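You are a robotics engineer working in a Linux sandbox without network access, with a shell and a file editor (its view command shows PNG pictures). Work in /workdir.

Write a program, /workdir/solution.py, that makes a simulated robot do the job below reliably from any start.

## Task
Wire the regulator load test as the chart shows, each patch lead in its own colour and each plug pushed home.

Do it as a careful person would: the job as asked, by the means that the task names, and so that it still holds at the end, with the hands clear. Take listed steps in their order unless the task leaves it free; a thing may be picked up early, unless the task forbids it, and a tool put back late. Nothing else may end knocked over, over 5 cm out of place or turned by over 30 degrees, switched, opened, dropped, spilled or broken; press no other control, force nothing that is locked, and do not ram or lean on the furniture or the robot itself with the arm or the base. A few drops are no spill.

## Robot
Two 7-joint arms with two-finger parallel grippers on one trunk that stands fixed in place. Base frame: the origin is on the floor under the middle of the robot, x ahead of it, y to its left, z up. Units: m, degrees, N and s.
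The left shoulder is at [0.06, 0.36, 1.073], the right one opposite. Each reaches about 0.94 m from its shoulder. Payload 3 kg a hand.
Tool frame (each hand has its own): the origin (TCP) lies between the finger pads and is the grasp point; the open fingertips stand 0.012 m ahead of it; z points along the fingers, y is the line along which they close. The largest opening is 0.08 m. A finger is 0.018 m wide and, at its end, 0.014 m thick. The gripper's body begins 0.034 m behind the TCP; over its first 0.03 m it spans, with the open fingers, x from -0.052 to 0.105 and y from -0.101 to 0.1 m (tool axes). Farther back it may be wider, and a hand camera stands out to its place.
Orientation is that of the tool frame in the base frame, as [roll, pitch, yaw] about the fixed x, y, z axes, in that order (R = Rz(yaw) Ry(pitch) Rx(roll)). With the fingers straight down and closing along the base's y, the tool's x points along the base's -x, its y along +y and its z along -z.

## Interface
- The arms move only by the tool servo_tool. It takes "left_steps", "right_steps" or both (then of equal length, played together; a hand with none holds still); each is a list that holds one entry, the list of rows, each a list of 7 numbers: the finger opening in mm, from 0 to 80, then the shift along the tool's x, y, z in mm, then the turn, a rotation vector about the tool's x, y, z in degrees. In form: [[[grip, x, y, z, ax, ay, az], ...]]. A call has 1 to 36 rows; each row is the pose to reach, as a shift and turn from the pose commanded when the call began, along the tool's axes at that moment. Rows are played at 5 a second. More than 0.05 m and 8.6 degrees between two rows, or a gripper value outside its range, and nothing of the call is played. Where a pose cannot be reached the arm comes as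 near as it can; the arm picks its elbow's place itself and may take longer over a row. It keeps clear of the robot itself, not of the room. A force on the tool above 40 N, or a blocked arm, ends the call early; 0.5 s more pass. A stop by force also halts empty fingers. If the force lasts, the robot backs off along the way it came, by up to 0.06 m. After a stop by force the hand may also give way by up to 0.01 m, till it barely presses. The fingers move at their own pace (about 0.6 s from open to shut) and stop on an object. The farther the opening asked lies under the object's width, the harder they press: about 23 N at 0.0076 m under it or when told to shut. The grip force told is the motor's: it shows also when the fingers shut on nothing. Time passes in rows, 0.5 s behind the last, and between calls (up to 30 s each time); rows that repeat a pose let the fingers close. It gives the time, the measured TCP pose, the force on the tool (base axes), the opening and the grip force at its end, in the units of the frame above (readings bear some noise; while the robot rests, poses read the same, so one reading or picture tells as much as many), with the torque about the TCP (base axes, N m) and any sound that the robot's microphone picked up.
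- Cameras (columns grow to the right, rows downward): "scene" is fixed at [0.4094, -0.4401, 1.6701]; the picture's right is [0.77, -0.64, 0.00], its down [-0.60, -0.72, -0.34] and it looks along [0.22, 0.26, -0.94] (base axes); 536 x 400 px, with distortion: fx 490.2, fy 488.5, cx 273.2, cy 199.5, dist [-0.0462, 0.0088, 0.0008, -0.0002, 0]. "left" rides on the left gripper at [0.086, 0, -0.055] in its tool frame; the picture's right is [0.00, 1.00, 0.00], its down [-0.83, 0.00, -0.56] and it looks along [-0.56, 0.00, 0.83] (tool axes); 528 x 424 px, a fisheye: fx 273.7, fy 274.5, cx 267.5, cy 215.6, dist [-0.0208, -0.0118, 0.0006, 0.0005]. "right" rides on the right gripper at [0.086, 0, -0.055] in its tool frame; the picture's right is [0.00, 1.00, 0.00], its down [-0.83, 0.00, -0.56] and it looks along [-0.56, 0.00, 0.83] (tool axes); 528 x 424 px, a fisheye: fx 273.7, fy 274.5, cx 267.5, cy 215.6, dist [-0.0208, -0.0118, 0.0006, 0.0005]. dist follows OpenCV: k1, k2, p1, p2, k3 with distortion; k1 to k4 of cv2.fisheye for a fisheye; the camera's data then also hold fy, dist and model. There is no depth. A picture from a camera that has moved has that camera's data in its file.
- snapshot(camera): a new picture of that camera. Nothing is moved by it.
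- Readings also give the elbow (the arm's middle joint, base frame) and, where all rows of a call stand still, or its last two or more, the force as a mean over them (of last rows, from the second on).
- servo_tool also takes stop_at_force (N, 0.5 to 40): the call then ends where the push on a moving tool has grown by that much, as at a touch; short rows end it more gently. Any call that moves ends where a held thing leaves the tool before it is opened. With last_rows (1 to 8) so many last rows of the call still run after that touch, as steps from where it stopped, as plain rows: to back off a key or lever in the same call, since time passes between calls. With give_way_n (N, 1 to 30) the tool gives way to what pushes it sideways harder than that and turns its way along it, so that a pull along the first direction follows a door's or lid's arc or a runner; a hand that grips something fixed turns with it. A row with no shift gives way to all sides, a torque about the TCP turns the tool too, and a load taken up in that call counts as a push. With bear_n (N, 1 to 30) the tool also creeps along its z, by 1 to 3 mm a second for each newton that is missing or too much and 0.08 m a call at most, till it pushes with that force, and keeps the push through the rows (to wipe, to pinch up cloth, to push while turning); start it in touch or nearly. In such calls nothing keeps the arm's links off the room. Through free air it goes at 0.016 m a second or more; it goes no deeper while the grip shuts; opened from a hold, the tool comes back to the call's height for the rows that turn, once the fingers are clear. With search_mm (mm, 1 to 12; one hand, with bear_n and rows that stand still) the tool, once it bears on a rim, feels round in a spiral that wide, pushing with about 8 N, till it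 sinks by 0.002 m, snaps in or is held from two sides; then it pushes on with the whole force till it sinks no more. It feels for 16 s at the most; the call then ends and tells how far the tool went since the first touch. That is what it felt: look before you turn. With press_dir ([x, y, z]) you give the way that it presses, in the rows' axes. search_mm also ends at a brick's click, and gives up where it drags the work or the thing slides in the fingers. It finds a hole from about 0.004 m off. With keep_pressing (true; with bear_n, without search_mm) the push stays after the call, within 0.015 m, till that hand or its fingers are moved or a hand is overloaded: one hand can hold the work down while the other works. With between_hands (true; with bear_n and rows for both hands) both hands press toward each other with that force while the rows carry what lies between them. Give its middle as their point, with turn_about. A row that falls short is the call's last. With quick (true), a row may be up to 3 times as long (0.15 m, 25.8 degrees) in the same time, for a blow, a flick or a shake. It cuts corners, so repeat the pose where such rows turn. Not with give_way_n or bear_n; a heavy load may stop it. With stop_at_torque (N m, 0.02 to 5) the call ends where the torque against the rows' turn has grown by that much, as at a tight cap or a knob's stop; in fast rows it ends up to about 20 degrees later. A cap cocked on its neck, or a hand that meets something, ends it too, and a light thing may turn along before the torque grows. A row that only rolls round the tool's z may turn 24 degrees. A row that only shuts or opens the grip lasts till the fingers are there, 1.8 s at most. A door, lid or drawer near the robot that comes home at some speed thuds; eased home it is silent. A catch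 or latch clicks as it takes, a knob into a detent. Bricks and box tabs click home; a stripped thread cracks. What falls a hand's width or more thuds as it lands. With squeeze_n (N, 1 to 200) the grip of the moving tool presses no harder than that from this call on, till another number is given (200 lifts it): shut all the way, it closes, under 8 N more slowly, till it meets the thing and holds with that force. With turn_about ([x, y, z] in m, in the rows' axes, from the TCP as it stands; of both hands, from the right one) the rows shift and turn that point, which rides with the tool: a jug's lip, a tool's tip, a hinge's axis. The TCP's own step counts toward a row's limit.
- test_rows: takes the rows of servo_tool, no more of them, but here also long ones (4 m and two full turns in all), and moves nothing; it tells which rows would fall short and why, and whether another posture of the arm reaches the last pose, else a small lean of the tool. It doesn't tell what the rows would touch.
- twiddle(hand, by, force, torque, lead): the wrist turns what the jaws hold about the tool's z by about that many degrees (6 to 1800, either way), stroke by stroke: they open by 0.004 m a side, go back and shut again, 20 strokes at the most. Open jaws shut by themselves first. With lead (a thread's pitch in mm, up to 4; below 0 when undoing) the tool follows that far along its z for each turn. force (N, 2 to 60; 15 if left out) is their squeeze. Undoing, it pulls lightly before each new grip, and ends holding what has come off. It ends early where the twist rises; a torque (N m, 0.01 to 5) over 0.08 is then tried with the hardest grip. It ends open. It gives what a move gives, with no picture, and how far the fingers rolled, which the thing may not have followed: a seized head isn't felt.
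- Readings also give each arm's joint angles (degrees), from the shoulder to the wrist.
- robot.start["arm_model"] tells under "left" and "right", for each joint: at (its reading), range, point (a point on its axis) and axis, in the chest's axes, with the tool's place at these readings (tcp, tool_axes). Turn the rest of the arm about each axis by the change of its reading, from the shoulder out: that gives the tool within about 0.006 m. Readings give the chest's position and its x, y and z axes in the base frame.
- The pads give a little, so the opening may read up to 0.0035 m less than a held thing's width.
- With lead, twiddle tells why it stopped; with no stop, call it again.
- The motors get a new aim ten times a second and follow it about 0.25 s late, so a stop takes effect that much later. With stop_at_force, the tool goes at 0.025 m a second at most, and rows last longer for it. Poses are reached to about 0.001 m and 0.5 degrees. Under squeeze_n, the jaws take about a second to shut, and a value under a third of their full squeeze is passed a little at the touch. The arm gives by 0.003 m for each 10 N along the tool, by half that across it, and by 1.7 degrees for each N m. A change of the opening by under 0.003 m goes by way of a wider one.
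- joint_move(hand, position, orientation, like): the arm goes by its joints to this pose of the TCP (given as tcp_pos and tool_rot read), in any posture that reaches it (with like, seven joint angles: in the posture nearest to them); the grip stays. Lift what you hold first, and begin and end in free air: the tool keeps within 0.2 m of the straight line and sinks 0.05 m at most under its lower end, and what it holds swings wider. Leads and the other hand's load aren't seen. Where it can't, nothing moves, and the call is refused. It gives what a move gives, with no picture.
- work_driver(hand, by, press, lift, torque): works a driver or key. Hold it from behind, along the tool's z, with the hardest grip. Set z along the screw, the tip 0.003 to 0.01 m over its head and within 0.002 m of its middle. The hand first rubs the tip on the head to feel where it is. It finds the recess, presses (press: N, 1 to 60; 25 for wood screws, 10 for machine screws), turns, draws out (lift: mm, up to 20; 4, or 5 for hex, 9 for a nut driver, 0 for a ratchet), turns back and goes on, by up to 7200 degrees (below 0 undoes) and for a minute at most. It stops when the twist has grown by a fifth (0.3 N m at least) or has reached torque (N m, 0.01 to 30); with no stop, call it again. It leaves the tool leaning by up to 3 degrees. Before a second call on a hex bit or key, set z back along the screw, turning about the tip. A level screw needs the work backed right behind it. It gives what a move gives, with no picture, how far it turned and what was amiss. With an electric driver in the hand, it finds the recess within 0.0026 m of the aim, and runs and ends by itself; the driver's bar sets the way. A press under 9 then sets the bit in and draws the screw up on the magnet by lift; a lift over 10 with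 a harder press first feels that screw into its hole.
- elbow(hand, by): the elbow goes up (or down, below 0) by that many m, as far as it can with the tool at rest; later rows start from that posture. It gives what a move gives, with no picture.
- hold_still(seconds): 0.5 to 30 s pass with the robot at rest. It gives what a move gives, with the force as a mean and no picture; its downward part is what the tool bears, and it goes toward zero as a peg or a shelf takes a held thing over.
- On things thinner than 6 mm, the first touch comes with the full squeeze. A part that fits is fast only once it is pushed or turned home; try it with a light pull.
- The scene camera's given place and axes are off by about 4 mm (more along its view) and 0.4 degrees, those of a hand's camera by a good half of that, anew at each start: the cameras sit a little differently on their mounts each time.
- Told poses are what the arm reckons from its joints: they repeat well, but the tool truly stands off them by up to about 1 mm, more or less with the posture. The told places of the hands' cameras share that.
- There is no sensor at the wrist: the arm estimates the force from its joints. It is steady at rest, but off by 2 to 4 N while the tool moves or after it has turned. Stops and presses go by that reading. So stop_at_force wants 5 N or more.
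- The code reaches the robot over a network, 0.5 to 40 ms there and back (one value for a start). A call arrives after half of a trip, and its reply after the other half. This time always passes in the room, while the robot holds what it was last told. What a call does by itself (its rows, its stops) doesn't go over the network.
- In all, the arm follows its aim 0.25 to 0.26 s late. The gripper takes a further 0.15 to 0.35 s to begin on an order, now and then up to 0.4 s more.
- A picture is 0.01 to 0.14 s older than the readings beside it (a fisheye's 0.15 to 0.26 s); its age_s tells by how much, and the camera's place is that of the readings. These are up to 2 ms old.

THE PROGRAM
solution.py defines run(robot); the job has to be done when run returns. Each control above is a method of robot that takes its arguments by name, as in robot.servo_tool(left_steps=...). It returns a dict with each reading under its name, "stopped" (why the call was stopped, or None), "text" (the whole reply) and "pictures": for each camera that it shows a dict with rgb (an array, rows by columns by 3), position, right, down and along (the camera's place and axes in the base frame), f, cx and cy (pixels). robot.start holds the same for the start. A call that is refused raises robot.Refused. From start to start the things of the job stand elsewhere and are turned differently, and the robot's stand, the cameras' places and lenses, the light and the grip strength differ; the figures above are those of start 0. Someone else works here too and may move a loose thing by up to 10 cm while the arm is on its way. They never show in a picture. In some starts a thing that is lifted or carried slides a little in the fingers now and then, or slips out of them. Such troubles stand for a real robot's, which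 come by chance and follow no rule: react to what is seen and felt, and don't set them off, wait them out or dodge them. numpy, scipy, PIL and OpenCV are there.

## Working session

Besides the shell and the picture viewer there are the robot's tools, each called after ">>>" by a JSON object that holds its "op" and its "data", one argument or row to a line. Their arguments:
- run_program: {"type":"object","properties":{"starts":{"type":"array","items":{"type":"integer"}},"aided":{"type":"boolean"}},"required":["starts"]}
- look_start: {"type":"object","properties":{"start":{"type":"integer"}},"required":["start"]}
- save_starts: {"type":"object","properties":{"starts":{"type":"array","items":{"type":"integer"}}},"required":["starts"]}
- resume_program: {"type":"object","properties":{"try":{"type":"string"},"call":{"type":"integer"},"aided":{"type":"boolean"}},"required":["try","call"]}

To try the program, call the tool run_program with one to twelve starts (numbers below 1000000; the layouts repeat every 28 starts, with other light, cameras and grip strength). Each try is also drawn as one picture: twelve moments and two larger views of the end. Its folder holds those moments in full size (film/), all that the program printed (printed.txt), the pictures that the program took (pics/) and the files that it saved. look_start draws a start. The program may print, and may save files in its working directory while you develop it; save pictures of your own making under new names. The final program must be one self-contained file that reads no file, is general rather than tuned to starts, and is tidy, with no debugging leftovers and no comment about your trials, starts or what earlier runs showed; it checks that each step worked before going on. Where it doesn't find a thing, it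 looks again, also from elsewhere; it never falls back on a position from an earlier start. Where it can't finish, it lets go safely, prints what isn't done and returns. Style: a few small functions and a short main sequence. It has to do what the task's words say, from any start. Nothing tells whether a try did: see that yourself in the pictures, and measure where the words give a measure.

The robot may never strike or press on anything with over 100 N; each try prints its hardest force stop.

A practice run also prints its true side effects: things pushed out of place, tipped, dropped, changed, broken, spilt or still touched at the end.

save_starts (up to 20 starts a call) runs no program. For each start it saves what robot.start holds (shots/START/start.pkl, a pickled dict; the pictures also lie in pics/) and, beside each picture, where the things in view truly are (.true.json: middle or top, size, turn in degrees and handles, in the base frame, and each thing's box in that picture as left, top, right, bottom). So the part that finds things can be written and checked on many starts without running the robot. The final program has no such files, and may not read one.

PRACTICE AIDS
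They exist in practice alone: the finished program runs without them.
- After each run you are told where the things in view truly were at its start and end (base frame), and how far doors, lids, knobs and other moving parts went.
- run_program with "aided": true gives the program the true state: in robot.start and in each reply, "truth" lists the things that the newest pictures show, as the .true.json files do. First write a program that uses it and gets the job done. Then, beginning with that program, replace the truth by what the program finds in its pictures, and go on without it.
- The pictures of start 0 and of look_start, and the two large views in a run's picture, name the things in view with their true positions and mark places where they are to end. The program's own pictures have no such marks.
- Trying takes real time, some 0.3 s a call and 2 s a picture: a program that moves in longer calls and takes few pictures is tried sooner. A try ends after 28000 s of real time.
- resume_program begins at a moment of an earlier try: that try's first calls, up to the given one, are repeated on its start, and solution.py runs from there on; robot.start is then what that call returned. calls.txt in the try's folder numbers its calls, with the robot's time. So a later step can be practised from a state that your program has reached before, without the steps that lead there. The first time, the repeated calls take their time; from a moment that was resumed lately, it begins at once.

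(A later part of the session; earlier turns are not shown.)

```bash
cd /workdir && ls && wc -l main.py && cat main.py
```

```text
cal0.npy
cam.py
devtail.py
e1.py
e2.py
kin.py
lg.sh
lib0.py
main.py
main_v1.py
meas1.py
meas2.py
mk.sh
mkx.py
mont.py
pics
rd.sh
rl.py
runs
seg.sh
sh.py
shots
solution.py
start0
t1.py
t2.py
t3.py
t4.py
t5.py
t6.py
tr.py
v
914 main.py
"""Wires the regulator load test with the right hand and its camera.

Each plug is found in two pictures and taken with the hand leaning over its lead, so that a quarter
turn stands it upright over its socket. A plug that can't be taken so is first laid where it can.
"""
from collections import Counter, namedtuple
from functools import cache, partial
from itertools import product

import cv2
import numpy as np
from scipy.optimize import least_squares
from scipy.spatial.transform import Rotation

# The chart: each lead's left and right socket, in the order of wiring.
CHART = {"black": ("SUPPLY -", "IN -"), "green": ("OUT +", "LOAD +"), "blue": ("OUT -", "LOAD -"),
         "red": ("METER A", "SUPPLY +"), "yellow": ("METER COM", "IN +")}
# Each socket's place to the left of the row's middle.
SOCKETS = {"METER A": 0.21, "METER COM": 0.17, "SUPPLY +": 0.108, "SUPPLY -": 0.068, "IN +": 0.009,
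           "IN -": -0.031, "OUT -": -0.071, "OUT +": -0.111, "LOAD +": -0.17, "LOAD -": -0.21}
INSTRUMENTS = {"METER": 0, "SUPPLY": 1, "IN": 2, "OUT": 2, "LOAD": 3}
RED_SOCKETS = ("METER A", "SUPPLY +", "IN +", "OUT +", "LOAD +")
TABLE, PANEL = 0.75, 0.788                           # heights of the table and of the sockets
FRONT_EDGE, RIGHT_EDGE, WALL = -0.29, -0.35, -0.40   # from the row's middle
PIN, MIDDLE, LENGTH = 0.016, 0.029, 0.054            # along a plug, from its tip
RADIUS = 0.006
LEAN = 40                                            # between fingers and pin, for plugging in
SHOULDER = np.array([0.06, -0.36, 1.073])
UP = np.array([0.0, 0.0, 1.0])
CELL = 0.002                                         # of the maps of the bench

Plug = namedtuple("Plug", "tip axis")                # the axis points from the lead to the pin's tip
Grasp = namedtuple("Grasp", "cost pos rot gap")
rng = np.random.default_rng(0)


# ---------------------------------------------------------------- geometry

def unit(v):
    return v / np.maximum(np.linalg.norm(v, axis=-1, keepdims=True), 1e-9)


def turn(axes, degrees):
    return Rotation.from_euler(axes, degrees, degrees=True).as_matrix()


def attitude(yaw, tilt):
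    """Tool axes; with no yaw, a tilt above zero points the fingers back toward the robot."""
    return turn("yz", [180 + tilt, yaw])


def direction(yaw, pitch):
    """A plug's axis; with no yaw, the pin points toward the robot, and down by the pitch."""
    yaw, pitch = np.broadcast_arrays(np.radians(yaw), np.radians(pitch))
    return -np.stack([np.cos(yaw) * np.cos(pitch), np.sin(yaw) * np.cos(pitch), np.sin(pitch)], -1)


def yaw_pitch(axis):
    return np.degrees([np.arctan2(-axis[1], -axis[0]), np.arctan2(-axis[2], np.hypot(*axis[:2]))])


def wrap(degrees):
    return (degrees + 180) % 360 - 180


def middle(plug):
    return plug.tip - MIDDLE * plug.axis


def lean(held):
    """The angle from the fingers to the pin of a plug that is given in the tool frame."""
    return np.degrees(np.arctan2(held.axis[..., 0], held.axis[..., 2]))


def lattice(xs, ys, zs):
    return np.stack(np.meshgrid(xs, ys, zs, indexing="ij"), -1)


def finger_drop(rot):
    """How far the fingertips' lowest edge is under the TCP."""
    return 0.009 * abs(rot[2, 0]) - 0.012 * rot[2, 2]


@cache
def hand_points(gap):
    """Points on the fingers, palm, wrist, camera and rear box, in the tool frame."""
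    across = np.arange(-102, 103, 12)
    parts = [lattice([-20, 0, 20], across, -36), lattice([-26, 26], across, [-52, -68]),
             lattice([-33, 33], across, [-84, -100]),
             lattice([-46, 46], [-30, -10, 10, 30], [-102, -118, -134]),
             lattice([-50, 0, 50], [-50, 0, 50], [-160, -210, -270]),
             lattice([-50, -39, -28], [-14, -7, 0, 7, 14], [-46, -52, -60, -74, -88]),
             lattice([80, 97], [-13, 0, 13], -48), lattice(112, [-13, 0, 13], -68)]
    for side in (-1, 1):
        parts.append(lattice(np.linspace(-9, 9, 7), side * (gap / 2 + np.linspace(0, 14, 6)), [12, 8, 3]))
        parts.append(lattice([-10, 10], side * (gap / 2 + 26), -22))
    return np.concatenate([part.reshape(-1, 3) for part in parts]) / 1000


def parts_in_view(gap):
    """The corners of convex pieces of the palm and fingers, in the tool frame."""
    parts = [lattice([-40, 19], [y, y + 10], [-36, -60]) for y in range(-100, 100, 10)]
    for side in (-1, 1):
        for corners in ([(0, 10), (12, 10), (0, -9), (14, -9)], [(4, -9), (14, -9), (8, -36), (27, -36), (27, -26)]):
            parts.append(np.array([(x, side * (gap / 2 + y), z) for x in (-9, 9) for y, z in corners]))
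    return [part / 1000 for part in parts]


def in_reach(pos, rot):
    """Whether the wrist of these poses is within the arm's length of the shoulder."""
    shoulder = (SHOULDER - pos) @ rot + [0, 0, 0.207]
    return np.hypot(np.hypot(shoulder[..., 0], shoulder[..., 1]) - 0.088, shoulder[..., 2]) < 0.70


# ---------------------------------------------------------------- pictures

class View:
    """A picture with its camera, the latter corrected by the shift and turn in `mount`."""

    def __init__(self, picture, mount=np.zeros(6)):
        self.picture = picture
        self.remount(mount)
        rows, cols = np.indices(picture["rgb"].shape[:2])
        self.hidden = np.uint8(np.hypot(cols - picture["cx"], rows - picture["cy"]) > 0.99 * picture["f"])
        self.light = np.log(cv2.GaussianBlur(picture["rgb"].astype(np.float32), (0, 0), 0.6) + 8)
        value = self.light.max(2)
        tint = (value - self.light.min(2)) + (value < np.median(value))
        grey = np.median(self.light[tint <= max(0.25, np.percentile(tint, 5))], 0)
        r, g, b = cv2.split(self.light - grey)
        hues = {"red": (r - np.maximum(g, b) - 0.15) / 0.55, "yellow": (np.minimum(r, g) - b - 0.15) / 0.45,
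                "green": (g - np.maximum(r, b) - 0.05) / 0.28, "blue": (b - np.maximum(r, g) - 0.18) / 0.32}
        self.colour = {name: np.clip(hue, 0, 2) for name, hue in hues.items()}
        dark = (grey.max() - value) / 0.7
        self.colour["black"] = np.maximum(dark - 1.5 * sum(self.colour.values()), 0)

    def remount(self, mount):
        axes = np.column_stack([self.picture[name] for name in ("right", "down", "along")])
        self.pos = self.picture["position"] + axes @ mount[:3]
        self.rot = axes @ Rotation.from_rotvec(mount[3:]).as_matrix()

    def project(self, points):
        """Columns and rows of points of the base frame."""
        lens, k = self.picture, [float(c) for c in self.picture["dist"]]
        x, y, z = np.moveaxis(((points - self.pos) @ self.rot).astype(np.float32), -1, 0)
        off = np.hypot(x, y) + 1e-9
        r = np.arctan2(off, z)
        if lens["model"] != "fisheye":
            r = np.tan(np.minimum(r, 1.0))
        scale = r * (1 + r * r * (k[0] + r * r * k[1])) / off
        if lens["model"] == "fisheye":
            scale += (r * r * r) ** 2 * r * (k[2] + r * r * k[3]) / off
        return lens["cx"] + lens["f"] * scale * x, lens["cy"] + lens["fy"] * scale * y

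    def sample(self, layer, points):
        """A layer's values at a 2-D array of points; NaN where they are unseen."""
        u, v = np.float32(self.project(points))
        values = cv2.remap(layer, u, v, cv2.INTER_LINEAR, borderMode=cv2.BORDER_REPLICATE)
        values[cv2.remap(self.hidden, u, v, cv2.INTER_NEAREST, borderValue=1) > 0] = np.nan
        return values

    def hide(self, corners):
        """Marks what lies behind a convex part of the hand as unseen."""
        pixels = np.column_stack(self.project(corners.reshape(-1, 3))).astype(np.int32)
        cv2.fillConvexPoly(self.hidden, cv2.convexHull(pixels), 1)


def disc(metres):
    size = int(metres / CELL) | 1
    return cv2.getStructuringElement(cv2.MORPH_ELLIPSE, (size, size))


def patches(view, colour, plane):
    """How much things narrower than 3 cm stand out in this colour on a plane; NaN where unseen."""
    flat = view.sample(view.colour[colour], plane)
    flat -= cv2.morphologyEx(np.nan_to_num(flat, nan=9), cv2.MORPH_OPEN, disc(0.03))
    return flat / np.maximum(cv2.dilate(np.nan_to_num(flat), disc(0.008)), 0.8)


# Half a plug's outline, in mm: back from the tip, sideways, toward its rim, and the outward normal
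# (sideways, forward).
BODY = np.array([[s, 6.2, 0, 1, 0] for s in (18, 21, 25, 30, 35, 40)]
                + [[16, 3.2, 4.5, 0, 1], [16, 4.4, 3.4, 0, 1], [44, 4.7, 0, 0.8, -0.6],
                   [48, 2.9, 0, 1, 0], [52, 2.5, 0, 1, 0], [57, 1.9, 0, 1, 0]])
METAL = np.array([[s, 2, 0, 1, 0] for s in (2, 5, 8, 11)] + [[0, 0.6, 1, 0, 1]])


def outline(view, plugs, shape):
    """Points of the outlines that the plugs have in a view, and their normals."""
    back, side, rim, out, ahead = np.vstack([shape, shape * [1, -1, 1, -1, 1]]).T[..., None]
    tip, axis = plugs.tip[:, None], plugs.axis[:, None]
    sight = unit(tip - PIN * axis - view.pos)
    across = unit(np.cross(axis, sight))
    depth = np.cross(across, axis) * -np.sign(np.sum(axis * sight, -1, keepdims=True))
    return (tip + (side * across + rim * depth - back * axis) / 1000,
            out * across + ahead * np.cross(sight, across))


def likeness(view, colour, plugs):
    """From 0 to 1: how well the plugs fill a patch of their colour that ends at a bare pin."""
    points, normals = outline(view, plugs, BODY)
    spine = plugs.tip[:, None] - np.array([[3], [8], [23], [29], [35], [41]]) / 1000 * plugs.axis[:, None]
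    inner, outer, spine = (view.sample(view.colour[colour], p)
                           for p in (points - 0.002 * normals, points + 0.0025 * normals, spine))
    bare = spine[:, 2:].min(1) - spine[:, :2].mean(1)
    full = np.clip(spine[:, 2:].max(1) - np.fmin.reduce(outer, 1), 0.8, None)[:, None] * 0.8
    edges = np.clip(np.nan_to_num((inner - outer) / full, nan=0.5), -0.3, 1).reshape(-1, 2, len(BODY))
    return 0.5 * edges.mean((1, 2)) + 0.25 * edges.min(1).mean(1) + 0.25 * np.clip(bare / full[:, 0], 0, 1)


def sharpness(view, colour, plugs):
    """How closely the plugs' outlines follow edges of the picture."""
    pixel = np.linalg.norm(plugs.tip[0] - view.pos) / view.picture["f"]
    points, normals = outline(view, plugs, np.vstack([BODY, METAL]))
    layers = np.dstack([view.light, view.colour[colour]])
    step = view.sample(layers, points - pixel * normals) - view.sample(layers, points + pixel * normals)
    edge = np.linalg.norm(step[..., :3], axis=-1)
    coloured = np.tile(np.arange(len(BODY) + len(METAL)) < len(BODY), 2)
    edge = np.where(coloured, 0.5 * edge + np.maximum(step[..., 3], 0), edge)
    return np.nan_to_num(edge / (edge + 0.6), nan=0.45).mean(1)


def over_views(measure, views, colour, plugs):
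    """The mean of a measure over the views that show each plug."""
    values = np.array([measure(view, colour, plugs) for view in views])
    return np.nansum(values, 0) / (np.isfinite(values).sum(0) + 0.05)


def climb(score, best, spread, rounds=9, count=300):
    """The parameters that score best, by a narrowing random search."""
    centre, cov = best, np.diag(np.square(spread))
    for _ in range(rounds):
        trials = np.vstack([best, rng.multivariate_normal(centre, cov, count, method="cholesky")])
        elite = trials[np.argsort(-score(trials))[:count // 10]]
        best, centre, cov = elite[0], elite.mean(0), 0.15 * cov + np.cov(elite.T)
    return best


def lying(params):
    """Plugs from rows of the body's middle, yaw and pitch."""
    axis = direction(params[..., 3], params[..., 4])
    return Plug(params[..., :3] + MIDDLE * axis, axis)


def lowest(plugs):
    """The heights of the plugs' lowest points."""
    back, radius = np.array([[0, 0.017, 0.042, LENGTH], [0.002, RADIUS, RADIUS, 0.0025]])
    rise = plugs.axis[..., 2:]
    return (plugs.tip[..., 2:] - back * rise - radius * np.sqrt(1 - np.minimum(rise ** 2, 1))).min(-1)


def plausible(views, colour, params):
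    """The likeness of plugs, a little less for those that don't rest on the table."""
    plugs = lying(params)
    height = lowest(plugs) - TABLE
    return (over_views(likeness, views, colour, plugs) - 40 * np.maximum(-height - 0.001, 0)
            - 0.05 * np.tanh(np.abs(height) / 0.01) - 0.0005 * np.abs(params[:, 4]))


def fit_plug(views, colour, guess, spread):
    """The plug near a guess that fits the views best, and its likeness in each view."""
    def exact(params):
        return over_views(sharpness, views, colour, lying(params)) + 0.5 * plausible(views, colour, params)

    best = np.r_[middle(guess), yaw_pitch(guess.axis)]
    best = climb(lambda params: plausible(views, colour, params), best, [spread] * 3 + [10, 8], 5)
    best = climb(exact, best, [0.001] * 3 + [3, 5])
    return lying(best), np.array([likeness(view, colour, lying(best[None]))[0] for view in views])


def blobs(view, colour, plane):
    """Points of a plane behind which the view shows something of a plug's colour and width."""
    mask = (patches(view, colour, plane) > 0.5).astype(np.uint8)
    width = cv2.GaussianBlur(cv2.distanceTransform(mask, cv2.DIST_L2, 5), (0, 0), 1) * CELL
    while width.max() > 0.0035:
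        row, col = np.unravel_index(width.argmax(), width.shape)
        cv2.circle(width, (int(col), int(row)), 6, 0, -1)
        yield plane[row, col]


def find_plugs(views, colour, bench, anywhere=False):
    """The loose plugs of a colour, likeliest first; on and behind the rig only if `anywhere`."""
    ways = np.array(list(product(range(0, 360, 15), (0, 20, 45, 70))))
    guesses = []
    for view in views:
        for spot in blobs(view, colour, bench.plane):
            if not anywhere and not bench.in_front(spot):
                continue
            ray = (view.pos - spot) / (view.pos - spot)[2]
            places = spot + np.arange(0.002, 0.06 if anywhere else 0.025, 0.005)[:, None] * ray
            places = places[places[:, 2] > bench.lookup(bench.solid, places)]
            if len(places):
                params = np.array([np.r_[place, 0, 0] for place in places])[:, None] + np.pad(ways, [(0, 0), (3, 0)])
                params = params.reshape(-1, 5)
                scores = plausible(views, colour, params)
                guesses.append((scores.max(), lying(params[scores.argmax()])))
    found = []
    for score, guess in sorted(guesses, key=lambda item: -item[0])[:12]:
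        if score > 0.25 and all(np.linalg.norm(middle(guess) - middle(p)) > 0.008 or guess.axis @ p.axis < 0.8 for _, p in found):
            plug, scores = fit_plug(views, colour, guess, 0.003)
            found.append((np.nansum(scores) / (np.isfinite(scores).sum() + 0.05), plug))
    plugs = []
    for score, plug in sorted(found, key=lambda item: -item[0]):
        print("  cand", colour, round(score, 2), middle(plug).round(4), yaw_pitch(plug.axis).round(1))  # DEV
< truncated lines 338-642 >
...os, rot):
    """A plug in the tool frame, once the fingers have shut on it at this pose."""
    axis = unit(plug.axis @ rot * [1, 0, 1])
    return Plug((middle(plug) - pos) @ rot * [1, 0, 1] + MIDDLE * axis, axis)


def hold(angle, ahead, out):
    """A plug in the tool frame at this lean, its middle ahead of the TCP and out toward the fingertips."""
    axis = turn("y", angle)[:, 2]
    return Plug((MIDDLE + ahead) * axis + out * np.sign(angle) * np.cross(axis, [0, 1, 0]), axis)


def grasp_place(plug, rot, ahead=0.0, deeper=0.0):
    """The TCP's place for taking a plug with the very fingertips, so that the hand can lean over it."""
    angle = lean(Plug(None, plug.axis @ rot))
    held = hold(angle, ahead + np.interp(abs(angle), (LEAN, 140), (0.005, -0.007)),
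                np.interp(abs(angle), (LEAN, 70, 90, 110), (0.0086, 0.0115, 0.0105, 0.0115)) - deeper)
    pos = middle(plug) - rot @ middle(held)
    pos[..., 2] = np.maximum(pos[..., 2], TABLE + finger_drop(rot))
    return pos


def crowding(bench, clutter, points):
    """How deep, in mm summed over the points, the hand reaches into plugs and leads."""
    return 1000 * np.maximum(bench.lookup(clutter, points) - points[..., 2], 0).sum(-1)


def grasps(bench, colour, plug):
    """The ways to take a plug that keep the hand off the rig, best first."""
    obstacles, clutter, free = bench.obstacles(), bench.clutter_round(colour, plug), []
    for yaw, tilt in product(wrap(yaw_pitch(plug.axis)[0] + np.arange(0, 360, 15)), range(-40, 91 - LEAN, 10)):
        rot = attitude(yaw, tilt)
        angle, skew = lean(Plug(None, plug.axis @ rot)), np.arcsin(min(abs(plug.axis @ rot[:, 1]), 1))
        if not (-110 < yaw < 170 and LEAN - 8 < abs(angle) < 125 and skew < 1.06):
            continue
        cost = 3 * skew + abs(abs(angle) - LEAN) / 50 + 3 * (angle < 0) + skew * abs(abs(angle) - 90) / 15
        for ahead, play in product((0, -0.005, 0.005), (10, 6)):
            pos, gap = grasp_place(plug, rot, ahead, 0.005 * min(skew, 0.5)), 12 / np.cos(skew) + 18 * np.tan(skew) + play
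            points = pos + np.vstack([hand_points(round(gap)), hand_points(14)]) @ rot.T
            if in_reach(pos, rot) and np.all(points[:, 2] > bench.lookup(obstacles, points)):
                free.append(Grasp(cost + 150 * abs(ahead) + (10 - play) / 20 + crowding(bench, clutter, points) / 15,
                                  pos, rot, gap))
    return sorted(free, key=lambda grasp: grasp.cost)


def best_grasp(hand, bench, colour, plug):
    options = grasps(bench, colour, plug)
    return next((g for g in options[:4] + options[4::6] if hand.reaches((g.pos + 0.06 * UP, g.rot), (g.pos, g.rot))), None)


def look_closely(hand, bench, colour, plug, grasp):
    """Measures a plug from beside and from over its grasp; None if it is no longer there."""
    aside = grasp.rot[:, 1] * np.sign(grasp.rot[:, 1] @ (bench.world([-0.3, -0.1, TABLE]) - grasp.pos))
    hand.move(grasp.pos + 0.1 * aside + 0.085 * UP, grasp.rot, grip=4)
    views = [hand.look()]
    hand.move(grasp.pos + 0.07 * UP, grasp.rot, grip=45)
    hand.move(grasp.pos + 0.025 * UP, grasp.rot, step=20)
    views.append(hand.look())
    plug, scores = fit_plug(views, colour, plug, 0.003)
    print("  close", colour, scores.round(2), middle(plug).round(4), yaw_pitch(plug.axis).round(1))  # DEV
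    if not np.all(scores > 0.35):
        return None
    yaw, pitch = yaw_pitch(plug.axis)
    if abs(pitch) < 4 and middle(plug)[2] < TABLE + RADIUS + 0.0015:
        sight = middle(plug) - views[1].pos
        plug = lying(np.r_[views[1].pos + sight * (TABLE + RADIUS - views[1].pos[2]) / sight[2], yaw, 0])
    return plug


def close_on(hand, plug, grasp):
    """Lowers the fingers round a plug and shuts them, once more and lower if they miss it."""
    hand.move(grasp.pos + 0.016 * UP, grasp.rot, grip=grasp.gap, step=4)
    for pos in (grasp.pos, grasp.pos - 0.004 * UP):
        touch = pos[2] - finger_drop(grasp.rot) < TABLE + 0.001
        stopped = hand.move(pos - 0.004 * touch * UP, grasp.rot, step=3, stop_at_force=8)
        if hand.pos[2] > grasp.pos[2] + 0.003:
            break
        hand.set_grip(0)
        if hand.holds():
            gauge = hand.pos[2] - finger_drop(hand.rot) - TABLE
            return in_tool(plug, hand.pos - gauge * UP * bool(touch and stopped and gauge < 0.001), hand.rot)
        hand.set_grip(grasp.gap)
        if touch:
            break
    return None


def pick(hand, bench, colour, plug):
    """Takes a plug and gives its place in the tool frame, ready for plugging in; None if the hand is empty."""
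    for _ in range(3):
        grasp = best_grasp(hand, bench, colour, plug)
        if grasp is None:
            break
        print("  grasp cost %.2f" % grasp.cost, grasp.pos.round(4), "gap", round(grasp.gap), "lean", round(lean(in_tool(plug, grasp.pos, grasp.rot))), "tilt", round(np.degrees(np.arcsin(grasp.rot[2, 0]))))  # DEV
        row = hand.row(grasp.pos + 0.025 * UP, grasp.rot)
        if np.linalg.norm(row[:3]) < 15 and np.linalg.norm(row[3:]) < 22:
            held = close_on(hand, plug, grasp)
            if held and plug.axis[2] == 0 and abs(lean(held) - LEAN) < 2 and abs(plug.axis @ hand.rot[:, 1]) < 0.1:
                return held
            if held:
                return lean_over(hand, bench, colour, held, plug)
            break
        hand.rise(grasp.pos[2] + 0.085)
        plug = look_closely(hand, bench, colour, plug, grasp)
        if plug is None:
            break
    hand.rise(0.87)
    return None


def clear_places(bench, colour, plug):
    """Places on the table where the hand can lean over a plug, best first."""
    anchors = [bench.socket(name) for name in CHART[colour] if name in bench.plugged]
    obstacles, own = cv2.dilate(bench.obstacles(), disc(0.01)), bench.clutter[colour]
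    own[own < TABLE + 0.01] = 0
    clutter = cv2.dilate(bench.clutter_round(colour, plug), disc(0.012))
    spots = bench.world(lattice(np.arange(FRONT_EDGE + 0.05, -0.1, 0.012), np.arange(-0.25, 0.3, 0.012),
                                TABLE + RADIUS).reshape(-1, 3))
    places = []
    for yaw in bench.yaw + np.array([0, -15, 15, -30, 30, -45, 45]):
        axis, rot = direction(yaw, 0), attitude(yaw, 90 - LEAN)
        pos = grasp_place(Plug(spots + MIDDLE * axis, axis), rot)
        points = pos[:, None] + hand_points(14) @ rot.T
        bed = spots[:, None] + np.arange(-0.04, 0.03, 0.002)[:, None] * axis - RADIUS * UP
        cost = (np.log1p(crowding(bench, clutter, points) + crowding(bench, clutter, bed)) / 50
                + np.linalg.norm(spots - middle(plug), axis=1) / 2 + abs(yaw - bench.yaw) / 2000)
        fits = in_reach(pos, rot) & np.all(points[..., 2] > bench.lookup(obstacles, points), 1)
        for anchor in anchors:
            lead = (spots - 0.025 * axis - anchor)[:, :2]
            fits &= np.linalg.norm(lead, axis=1) < 0.19
            cost += 0.1 * (1 - unit(lead) @ axis[:2])
        places += [(c, Plug(spot + MIDDLE * axis, axis)) for c, spot in zip(cost[fits], spots[fits])]
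    return [place for _, place in sorted(places, key=lambda item: item[0])]


def laying_pose(held, place):
    """The pose that lays the held plug on a place, as flat as the hand can."""
    yaw, angle = yaw_pitch(place.axis)[0], lean(held)
    if angle < -20:
        rot = attitude(min(yaw + 180, 170), np.clip(-90 - angle, -25, 90 - LEAN))
    else:
        rot = attitude(yaw, np.clip(90 - angle, -25, 90 - LEAN))
    plug = Plug(rot @ held.tip, rot @ held.axis)
    pos = middle(place) - middle(plug)
    pos[2] = TABLE + 0.0005 + max(-lowest(plug), finger_drop(rot))
    return pos, rot


def set_on_table(hand, bench, colour, held, origin):
    """Brings the held plug down on a clear place near its origin."""
    hand.rise(min(hand.pos[2] + 0.04, 0.87))
    poses = [laying_pose(held, place) for place in clear_places(bench, colour, origin)[:200:8]]
    pos, rot = next((pose for pose in poses if hand.reaches((pose[0] + 0.05 * UP, pose[1]), pose)),
                    laying_pose(held, origin))
    print("  lay", pos.round(3), Rotation.from_matrix(rot).as_euler("xyz", degrees=True).round())  # DEV
    hand.move(np.r_[pos[:2], hand.pos[2]], step=25)
    hand.move(pos + 0.025 * UP, rot, step=20)
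    hand.move(pos, rot, step=5, stop_at_force=10)


def let_go(hand):
    hand.set_grip(22)
    hand.rise(0.87)


def lean_over(hand, bench, colour, held, origin):
    """Holds the plug lightly on the table while the hand leans over its lead; gives the new hold.

    A plug that is held the wrong way round is only laid there.
    """
    set_on_table(hand, bench, colour, held, origin)
    if lean(held) < 0 or not hand.holds():
        return let_go(hand)
    yaw = yaw_pitch(hand.rot @ held.axis)[0]
    rot = attitude(yaw, 90 - LEAN)
    spot = (hand.pos + hand.rot @ middle(held))[:2]
    pos = grasp_place(lying(np.r_[spot, TABLE + RADIUS, yaw, 0]), rot)
    hand.squeeze(3)
    hand.move(pos, rot, step=1)
    hand.move(pos - 0.004 * UP, rot, step=2, stop_at_force=8)
    hand.squeeze(200)
    needed = np.interp(lean(held), (LEAN, 70, 90, 120), (0.0086, 0.0117, 0.012, 0.015))
    raised = max(needed - held.tip @ np.cross(held.axis, [0, 1, 0]), 0) + max(hand.pos[2] - pos[2] - 0.001, 0)
    plug = lying(np.r_[spot, TABLE + RADIUS + raised, yaw, -np.degrees(np.arctan(raised / 0.014))])
    return in_tool(plug, hand.pos, hand.rot)


# ---------------------------------------------------------------- plugging in

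def over_socket(bench, name, held, height, before=0.0):
    """The pose that holds the plug upright, its tip this far over and before a socket."""
    rot = attitude(bench.yaw, -min(lean(held), LEAN + 1))
    return bench.socket(name) + bench.rot @ [-before, 0, height] - rot @ held.tip, rot


def depth(hand, held):
    return PANEL - (hand.pos + hand.rot @ held.tip)[2]


def find_hole(hand, bench, name, held, before):
    """Lowers the pin gently and feels for the socket; tells whether it went in."""
    for height in (0.005, 0.003):
        hand.move(*over_socket(bench, name, held, height, before), step=5)
    hand.heard = ""
    hand.move(*over_socket(bench, name, held, -0.009, before), step=2.5, stop_at_force=9)
    print("  depth", round(depth(hand, held) * 1000, 1))  # DEV
    if -0.003 < depth(hand, held) < 0.005:
        hand.press(6, 5)
        print("  searched", round(depth(hand, held) * 1000, 1))  # DEV
    return depth(hand, held) > 0.005


def push(hand, held):
    """Pushes the plug down its socket; tells whether it snapped home."""
    hand.move(hand.pos - (PIN + 0.009 - depth(hand, held)) * UP, step=2.5, stop_at_force=26)
    print("  pushed", round(depth(hand, held) * 1000, 1), hand.heard, (hand.pos + hand.rot @ held.tip).round(4))  # DEV
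    return "snap" in hand.heard


def push_afresh(hand, bench, name, sunk):
    """Lets a plug that stands in its socket right itself, grips it fully and pushes it home."""
    held = hold(LEAN - 8, 0.005, 0.002)
    hand.set_grip(20)
    for _ in range(2):
        hand.move(*over_socket(bench, name, held, -sunk), step=10)
    hand.set_grip(0)
    return hand.holds() and push(hand, held)


def plug_in(hand, bench, colour, name, held):
    """Carries the held plug to its socket and seats it; gives the plug if it is still in the hand."""
    hand.rise(0.82)
    here = bench.local(hand.pos)
    hand.move(bench.world([min(here[0], -0.12), np.clip(here[1], -0.25, 0.25), 0.84]), attitude(bench.yaw, 10), step=25)
    hand.move(over_socket(bench, name, held, 0.025, 0.13)[0], attitude(bench.yaw, -10), step=25)
    hand.move(*over_socket(bench, name, held, 0.015), step=20)
    for before in (0, -0.003, 0.003):
        if not hand.holds():
            break
        held = fit_held(hand.look(masked=False), colour, hand, held)
        if abs(lean(held) - LEAN) > 20 or held.tip @ held.axis < 0.026:
            break
        if not hand.reaches(over_socket(bench, name, held, -PIN)):
            hand.raise_elbow()
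        if find_hole(hand, bench, name, held, before):
            if push(hand, held) or push_afresh(hand, bench, name, min(depth(hand, held), 0.012)):
                bench.plugged.add(name)
                hand.set_grip(20)
                hand.move(hand.pos + bench.rot @ [-0.045, 0, 0.03], step=12)
                hand.look()  # DEV
                break
            held = hold(LEAN - 8, 0.005, 0.002)
        hand.move(hand.pos + (depth(hand, held) + 0.015) * UP, step=8)
    hand.move(bench.world([-0.11, SOCKETS[name], 0.87]), attitude(bench.yaw, -20), step=25)
    return held if hand.holds() else None


def socket_for(bench, colour, plug, plugs):
    """The left plug of a lead goes to its left socket, so that the lead isn't twisted."""
    vacant = bench.vacant(colour)
    left = np.cross(sum(p.axis for p in plugs), UP)
    return vacant[0] if all(middle(plug) @ left >= middle(p) @ left for p in plugs) else vacant[-1]


def advance(hand, bench, colour, places):
    """Takes one loose plug of a lead and plugs it in or lays it better; tells whether it went in."""
    plugs = seek(hand, bench, colour, places[colour])
    ranked = [(options[0].cost, k) for k, plug in enumerate(plugs) if (options := grasps(bench, colour, plug))]
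    print(colour, "ranked", np.round(ranked, 2).tolist(), [(bench.local(middle(p)).round(3).tolist(), yaw_pitch(p.axis).round().tolist()) for p in plugs])  # DEV
    if not ranked:
        return False
    plug = plugs[min(ranked)[1]]
    name, places[colour] = socket_for(bench, colour, plug, plugs), middle(plug)
    held = pick(hand, bench, colour, plug)
    if held:
        held, places[colour] = plug_in(hand, bench, colour, name, held), bench.socket(name)
    if held:
        set_on_table(hand, bench, colour, held, plug)
        let_go(hand)
    print("==", colour, name, name in bench.plugged)  # DEV
    return name in bench.plugged


def wire(hand, bench, views):
    """Works through the leads; one that keeps failing waits till the others have had their turn."""
    bench.note_clutter(views)
    places = {colour: np.mean([middle(plug) for plug in find_plugs(views, colour, bench)] or [bench.origin], 0)
              for colour in CHART}
    setbacks = Counter()
    while todo := [colour for colour in CHART if bench.vacant(colour) and setbacks[colour] < 3]:
        colour = min(todo, key=lambda lead: setbacks[lead] // 4)
        went_in = advance(hand, bench, colour, places)
        setbacks[colour] = 0 if went_in else setbacks[colour] + 1


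def run(robot):
    Hand(robot, "left").move(np.array([0.38, 0.5, 1.1]), attitude(0, 0))
    hand = Hand(robot, "right")
    bench, views = survey(robot, hand)
    if bench is None:
        print("Not done: the test rig wasn't found.")
        return
    wire(hand, bench, views)
    look_from(hand, bench, -0.16, 0, 0.95, 0, -15)
    for colour in CHART:
        for name in bench.vacant(colour):
            print(f"Not done: the {colour} lead isn't plugged into {name}.")
```

```bash
cd /workdir && cat devtail.py mk.sh lg.sh seg.sh rl.py mkx.py && ls runs
```

```text
# ---- development logging
import builtins, pickle, time as _time, traceback
_LOG = []
_OUT = open("log.txt", "w")
def print(*a):
    builtins.print(*a, file=_OUT, flush=True)
    if str(a[0]).startswith(("Not done", "SUM")): builtins.print(*a)
class _Proxy:
    def __init__(s, robot):
        s.r = robot; s.start = robot.start; s.Refused = robot.Refused; s.n = 0; s.last = robot.start; s.truth = []
    def __getattr__(s, name):
        def call(**kw):
            r = getattr(s.r, name)(**kw); s.n += 1
            if "right_tcp_pos" in r:
                s.last = r
                o = {k: v for k, v in kw.items() if "steps" not in k and k != "press_dir"}
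                print("    #%d t%.0f" % (s.n, r["time_s"]), name[:5], r["right_tcp_pos"], r["right_tool_rot"], "F", r["right_contact_force"], "gap", r["right_finger_gap"], "q", [round(x) for x in r["right_joint angles"]], o or "", r.get("heard", ""), (r["stopped"] or "")[:90], [l for l in r["text"].split("\n") if "short" in l] or "")
            elif name == "snapshot":
                p = r["pictures"][kw["camera"]]
                s.truth = [t for t in r.get("truth", []) if "plug" in t["name"]]
                _LOG.append(dict(n=s.n, pic={k: v for k, v in p.items() if k != "rgb"}, truth=r.get("truth"), pos=s.last["right_tcp_pos"], rot=s.last["right_tool_rot"], gap=s.last["right_finger_gap"]))
                print("    #%d snap %d" % (s.n, len(_LOG) - 1))
            elif "short" in r["text"]:
                print("    #%d" % s.n, r["text"][:170])
            return r
        return call
def _near(colour, c):
    T = [t for t in _P.truth if t["name"].startswith(colour)]
    return min(T, key=lambda t: np.linalg.norm(np.array(t["centre"]) - c)) if T else None
def _report(tag, colour, plug):
    c = plug.tip - 0.027 * plug.axis; t = _near(colour, c)
    if t: print("  TRUE", tag, colour, "err", ((c - t["centre"]) * 1000).round(1), "pitch %.1f true %d" % (yaw_pitch(plug.axis)[1], 90 - t["tilt"]), "yaw %.1f true %.0f" % (yaw_pitch(plug.axis)[0], t["yaw"] + 90))
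_fit_held, _look_closely, _run, _survey = fit_held, look_closely, run, survey
def fit_held(view, colour, hand, held):
    out = _fit_held(view, colour, hand, held)
    _LOG[-1].update(held=tuple(held), colour=colour)
    for tag, h in (("prior", held), ("held", out)):
        if h: _report(tag, colour, Plug(hand.pos + hand.rot @ h.tip, hand.rot @ h.axis))
    return out
def look_closely(hand, bench, colour, plug, grasp):
    out = _look_closely(hand, bench, colour, plug, grasp)
    _LOG[-1].update(close=tuple(plug), colour=colour)
    _report("far", colour, plug)
    if out: _report("close", colour, out)
    return out
_META = {}
def survey(robot, hand):
    out = _survey(robot, hand)
    _META.update(mount=hand.mount, bench=(*out[0].origin[:2], out[0].yaw, out[0].shifts))
    return out
def run(robot):
    global _P
    _P = _Proxy(robot); t0 = _time.process_time()
    try: _run(_P)
    except Exception: print("SUM crash", traceback.format_exc())
    _P.snapshot(camera="scene")
    print("SUM cpu %.0f calls %d pics %d" % (_time.process_time() - t0, _P.n, len(_LOG)))
    pickle.dump((_META, _LOG), open("log.pkl", "wb"))
cat main.py devtail.py > solution.py
d=$(sh rd.sh $1)
awk '/ snap [0-9]/{s=$3} !/^    #/ && !/cand /{print "["s"]" $0}' $d/log.txt | sed 's/np.float64//g; s/\(\.[0-9][0-9][0-9][0-9]\)[0-9]*/\1/g; s/  */ /g' | cut -c1-170
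# seg.sh RUN snapA snapB
d=$(sh rd.sh $1)
awk -v a=$2 -v b=$3 '/ snap [0-9]/{s=$3} s>=a && s<b {print}' $d/log.txt | sed 's/np.float64//g; s/\(\.[0-9][0-9][0-9][0-9]\)[0-9]*/\1/g; s/,//g; s/  */ /g' | cut -c1-${4:-210}
"""Loads a run's log and pictures."""
import glob, pickle, json, cv2, numpy as np, os
import main as M
from mont import mont
def pic(f):
    p=json.load(open(f.replace('.png','.json'))); p={k:(np.array(v) if isinstance(v,list) else v) for k,v in p.items()}; p['rgb']=cv2.imread(f)[...,::-1].copy(); return p
class Run:
    def __init__(s,prefix):
        s.d=os.popen('sh rd.sh %s'%prefix).read().strip()
        s.meta,s.log=pickle.load(open(s.d+'/log.pkl','rb'))
        s.files=sorted([f for f in glob.glob(s.d+'/pics/*.png') if not os.path.basename(f).startswith('000')],key=lambda f:int(os.path.basename(f).split('_')[0]))
        s.files=s.files[-len(s.log):]
    def pic(s,k):
        p=dict(s.log[k]['pic']); p['rgb']=cv2.imread(s.files[k])[...,::-1].copy(); return p
    def pose(s,k): return np.array(s.log[k]['pos']),M.turn('xyz',s.log[k]['rot'])
    def view(s,k):
        v=M.View(s.pic(k),s.meta['mount']); p,R=s.pose(k)
        for part in M.parts_in_view(s.log[k]['gap']*1000): v.hide(p+part@R.T)
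        return v
    def img(s,k): return cv2.imread(s.files[k])
    def bench(s): return M.Bench(*s.meta['bench'])
if __name__=='__main__':
    import sys
    r=Run(sys.argv[1]); ks=[]
    for a in sys.argv[2].split(','):
        if '-' in a[1:]: x,y=a.split('-'); ks+=list(range(int(x),min(int(y)+1,len(r.log))))
        else: ks.append(int(a))
    cols=int(sys.argv[3]) if len(sys.argv)>3 else 3; sc=float(sys.argv[4]) if len(sys.argv)>4 else 0.85
    mont([r.img(k) if 'scene' in r.files[k] else r.img(k)[::-1,::-1].copy() for k in ks],'v/a.png',cols,sc,ks); print(r.d,len(r.log),len(r.files))
"""mkx.py RUN plugged(comma list) expfile : builds an experiment for resume_program."""
import sys,pickle,glob
d=sorted(glob.glob('runs/%03d*'%int(sys.argv[1])))[-1]; m=pickle.load(open(d+'/log.pkl','rb'))[0]
s=open('main.py').read()+open('devtail.py').read()+open(sys.argv[3]).read()+f'''
def _run(robot):
    hand = Hand(robot, "right"); hand.mount = np.array({m['mount'].tolist()}); bench = Bench(*{[float(x) for x in m['bench'][:3]]}, np.array({m['bench'][3].tolist()}))
    _META.update(mount=hand.mount, bench=(*bench.origin[:2], bench.yaw, bench.shifts))
    bench.plugged = set({[x for x in sys.argv[2].split(',') if x]})
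    if hand.holds(): hand.grip = 0
    experiment(robot, hand, bench)
'''
open('solution.py','w').write(s)
003_start8
004_start0
005_start0
006_start0
007_start0
008_start0
009_start0
010_start0
011_start0
011_start1
011_start3
012_start1
```

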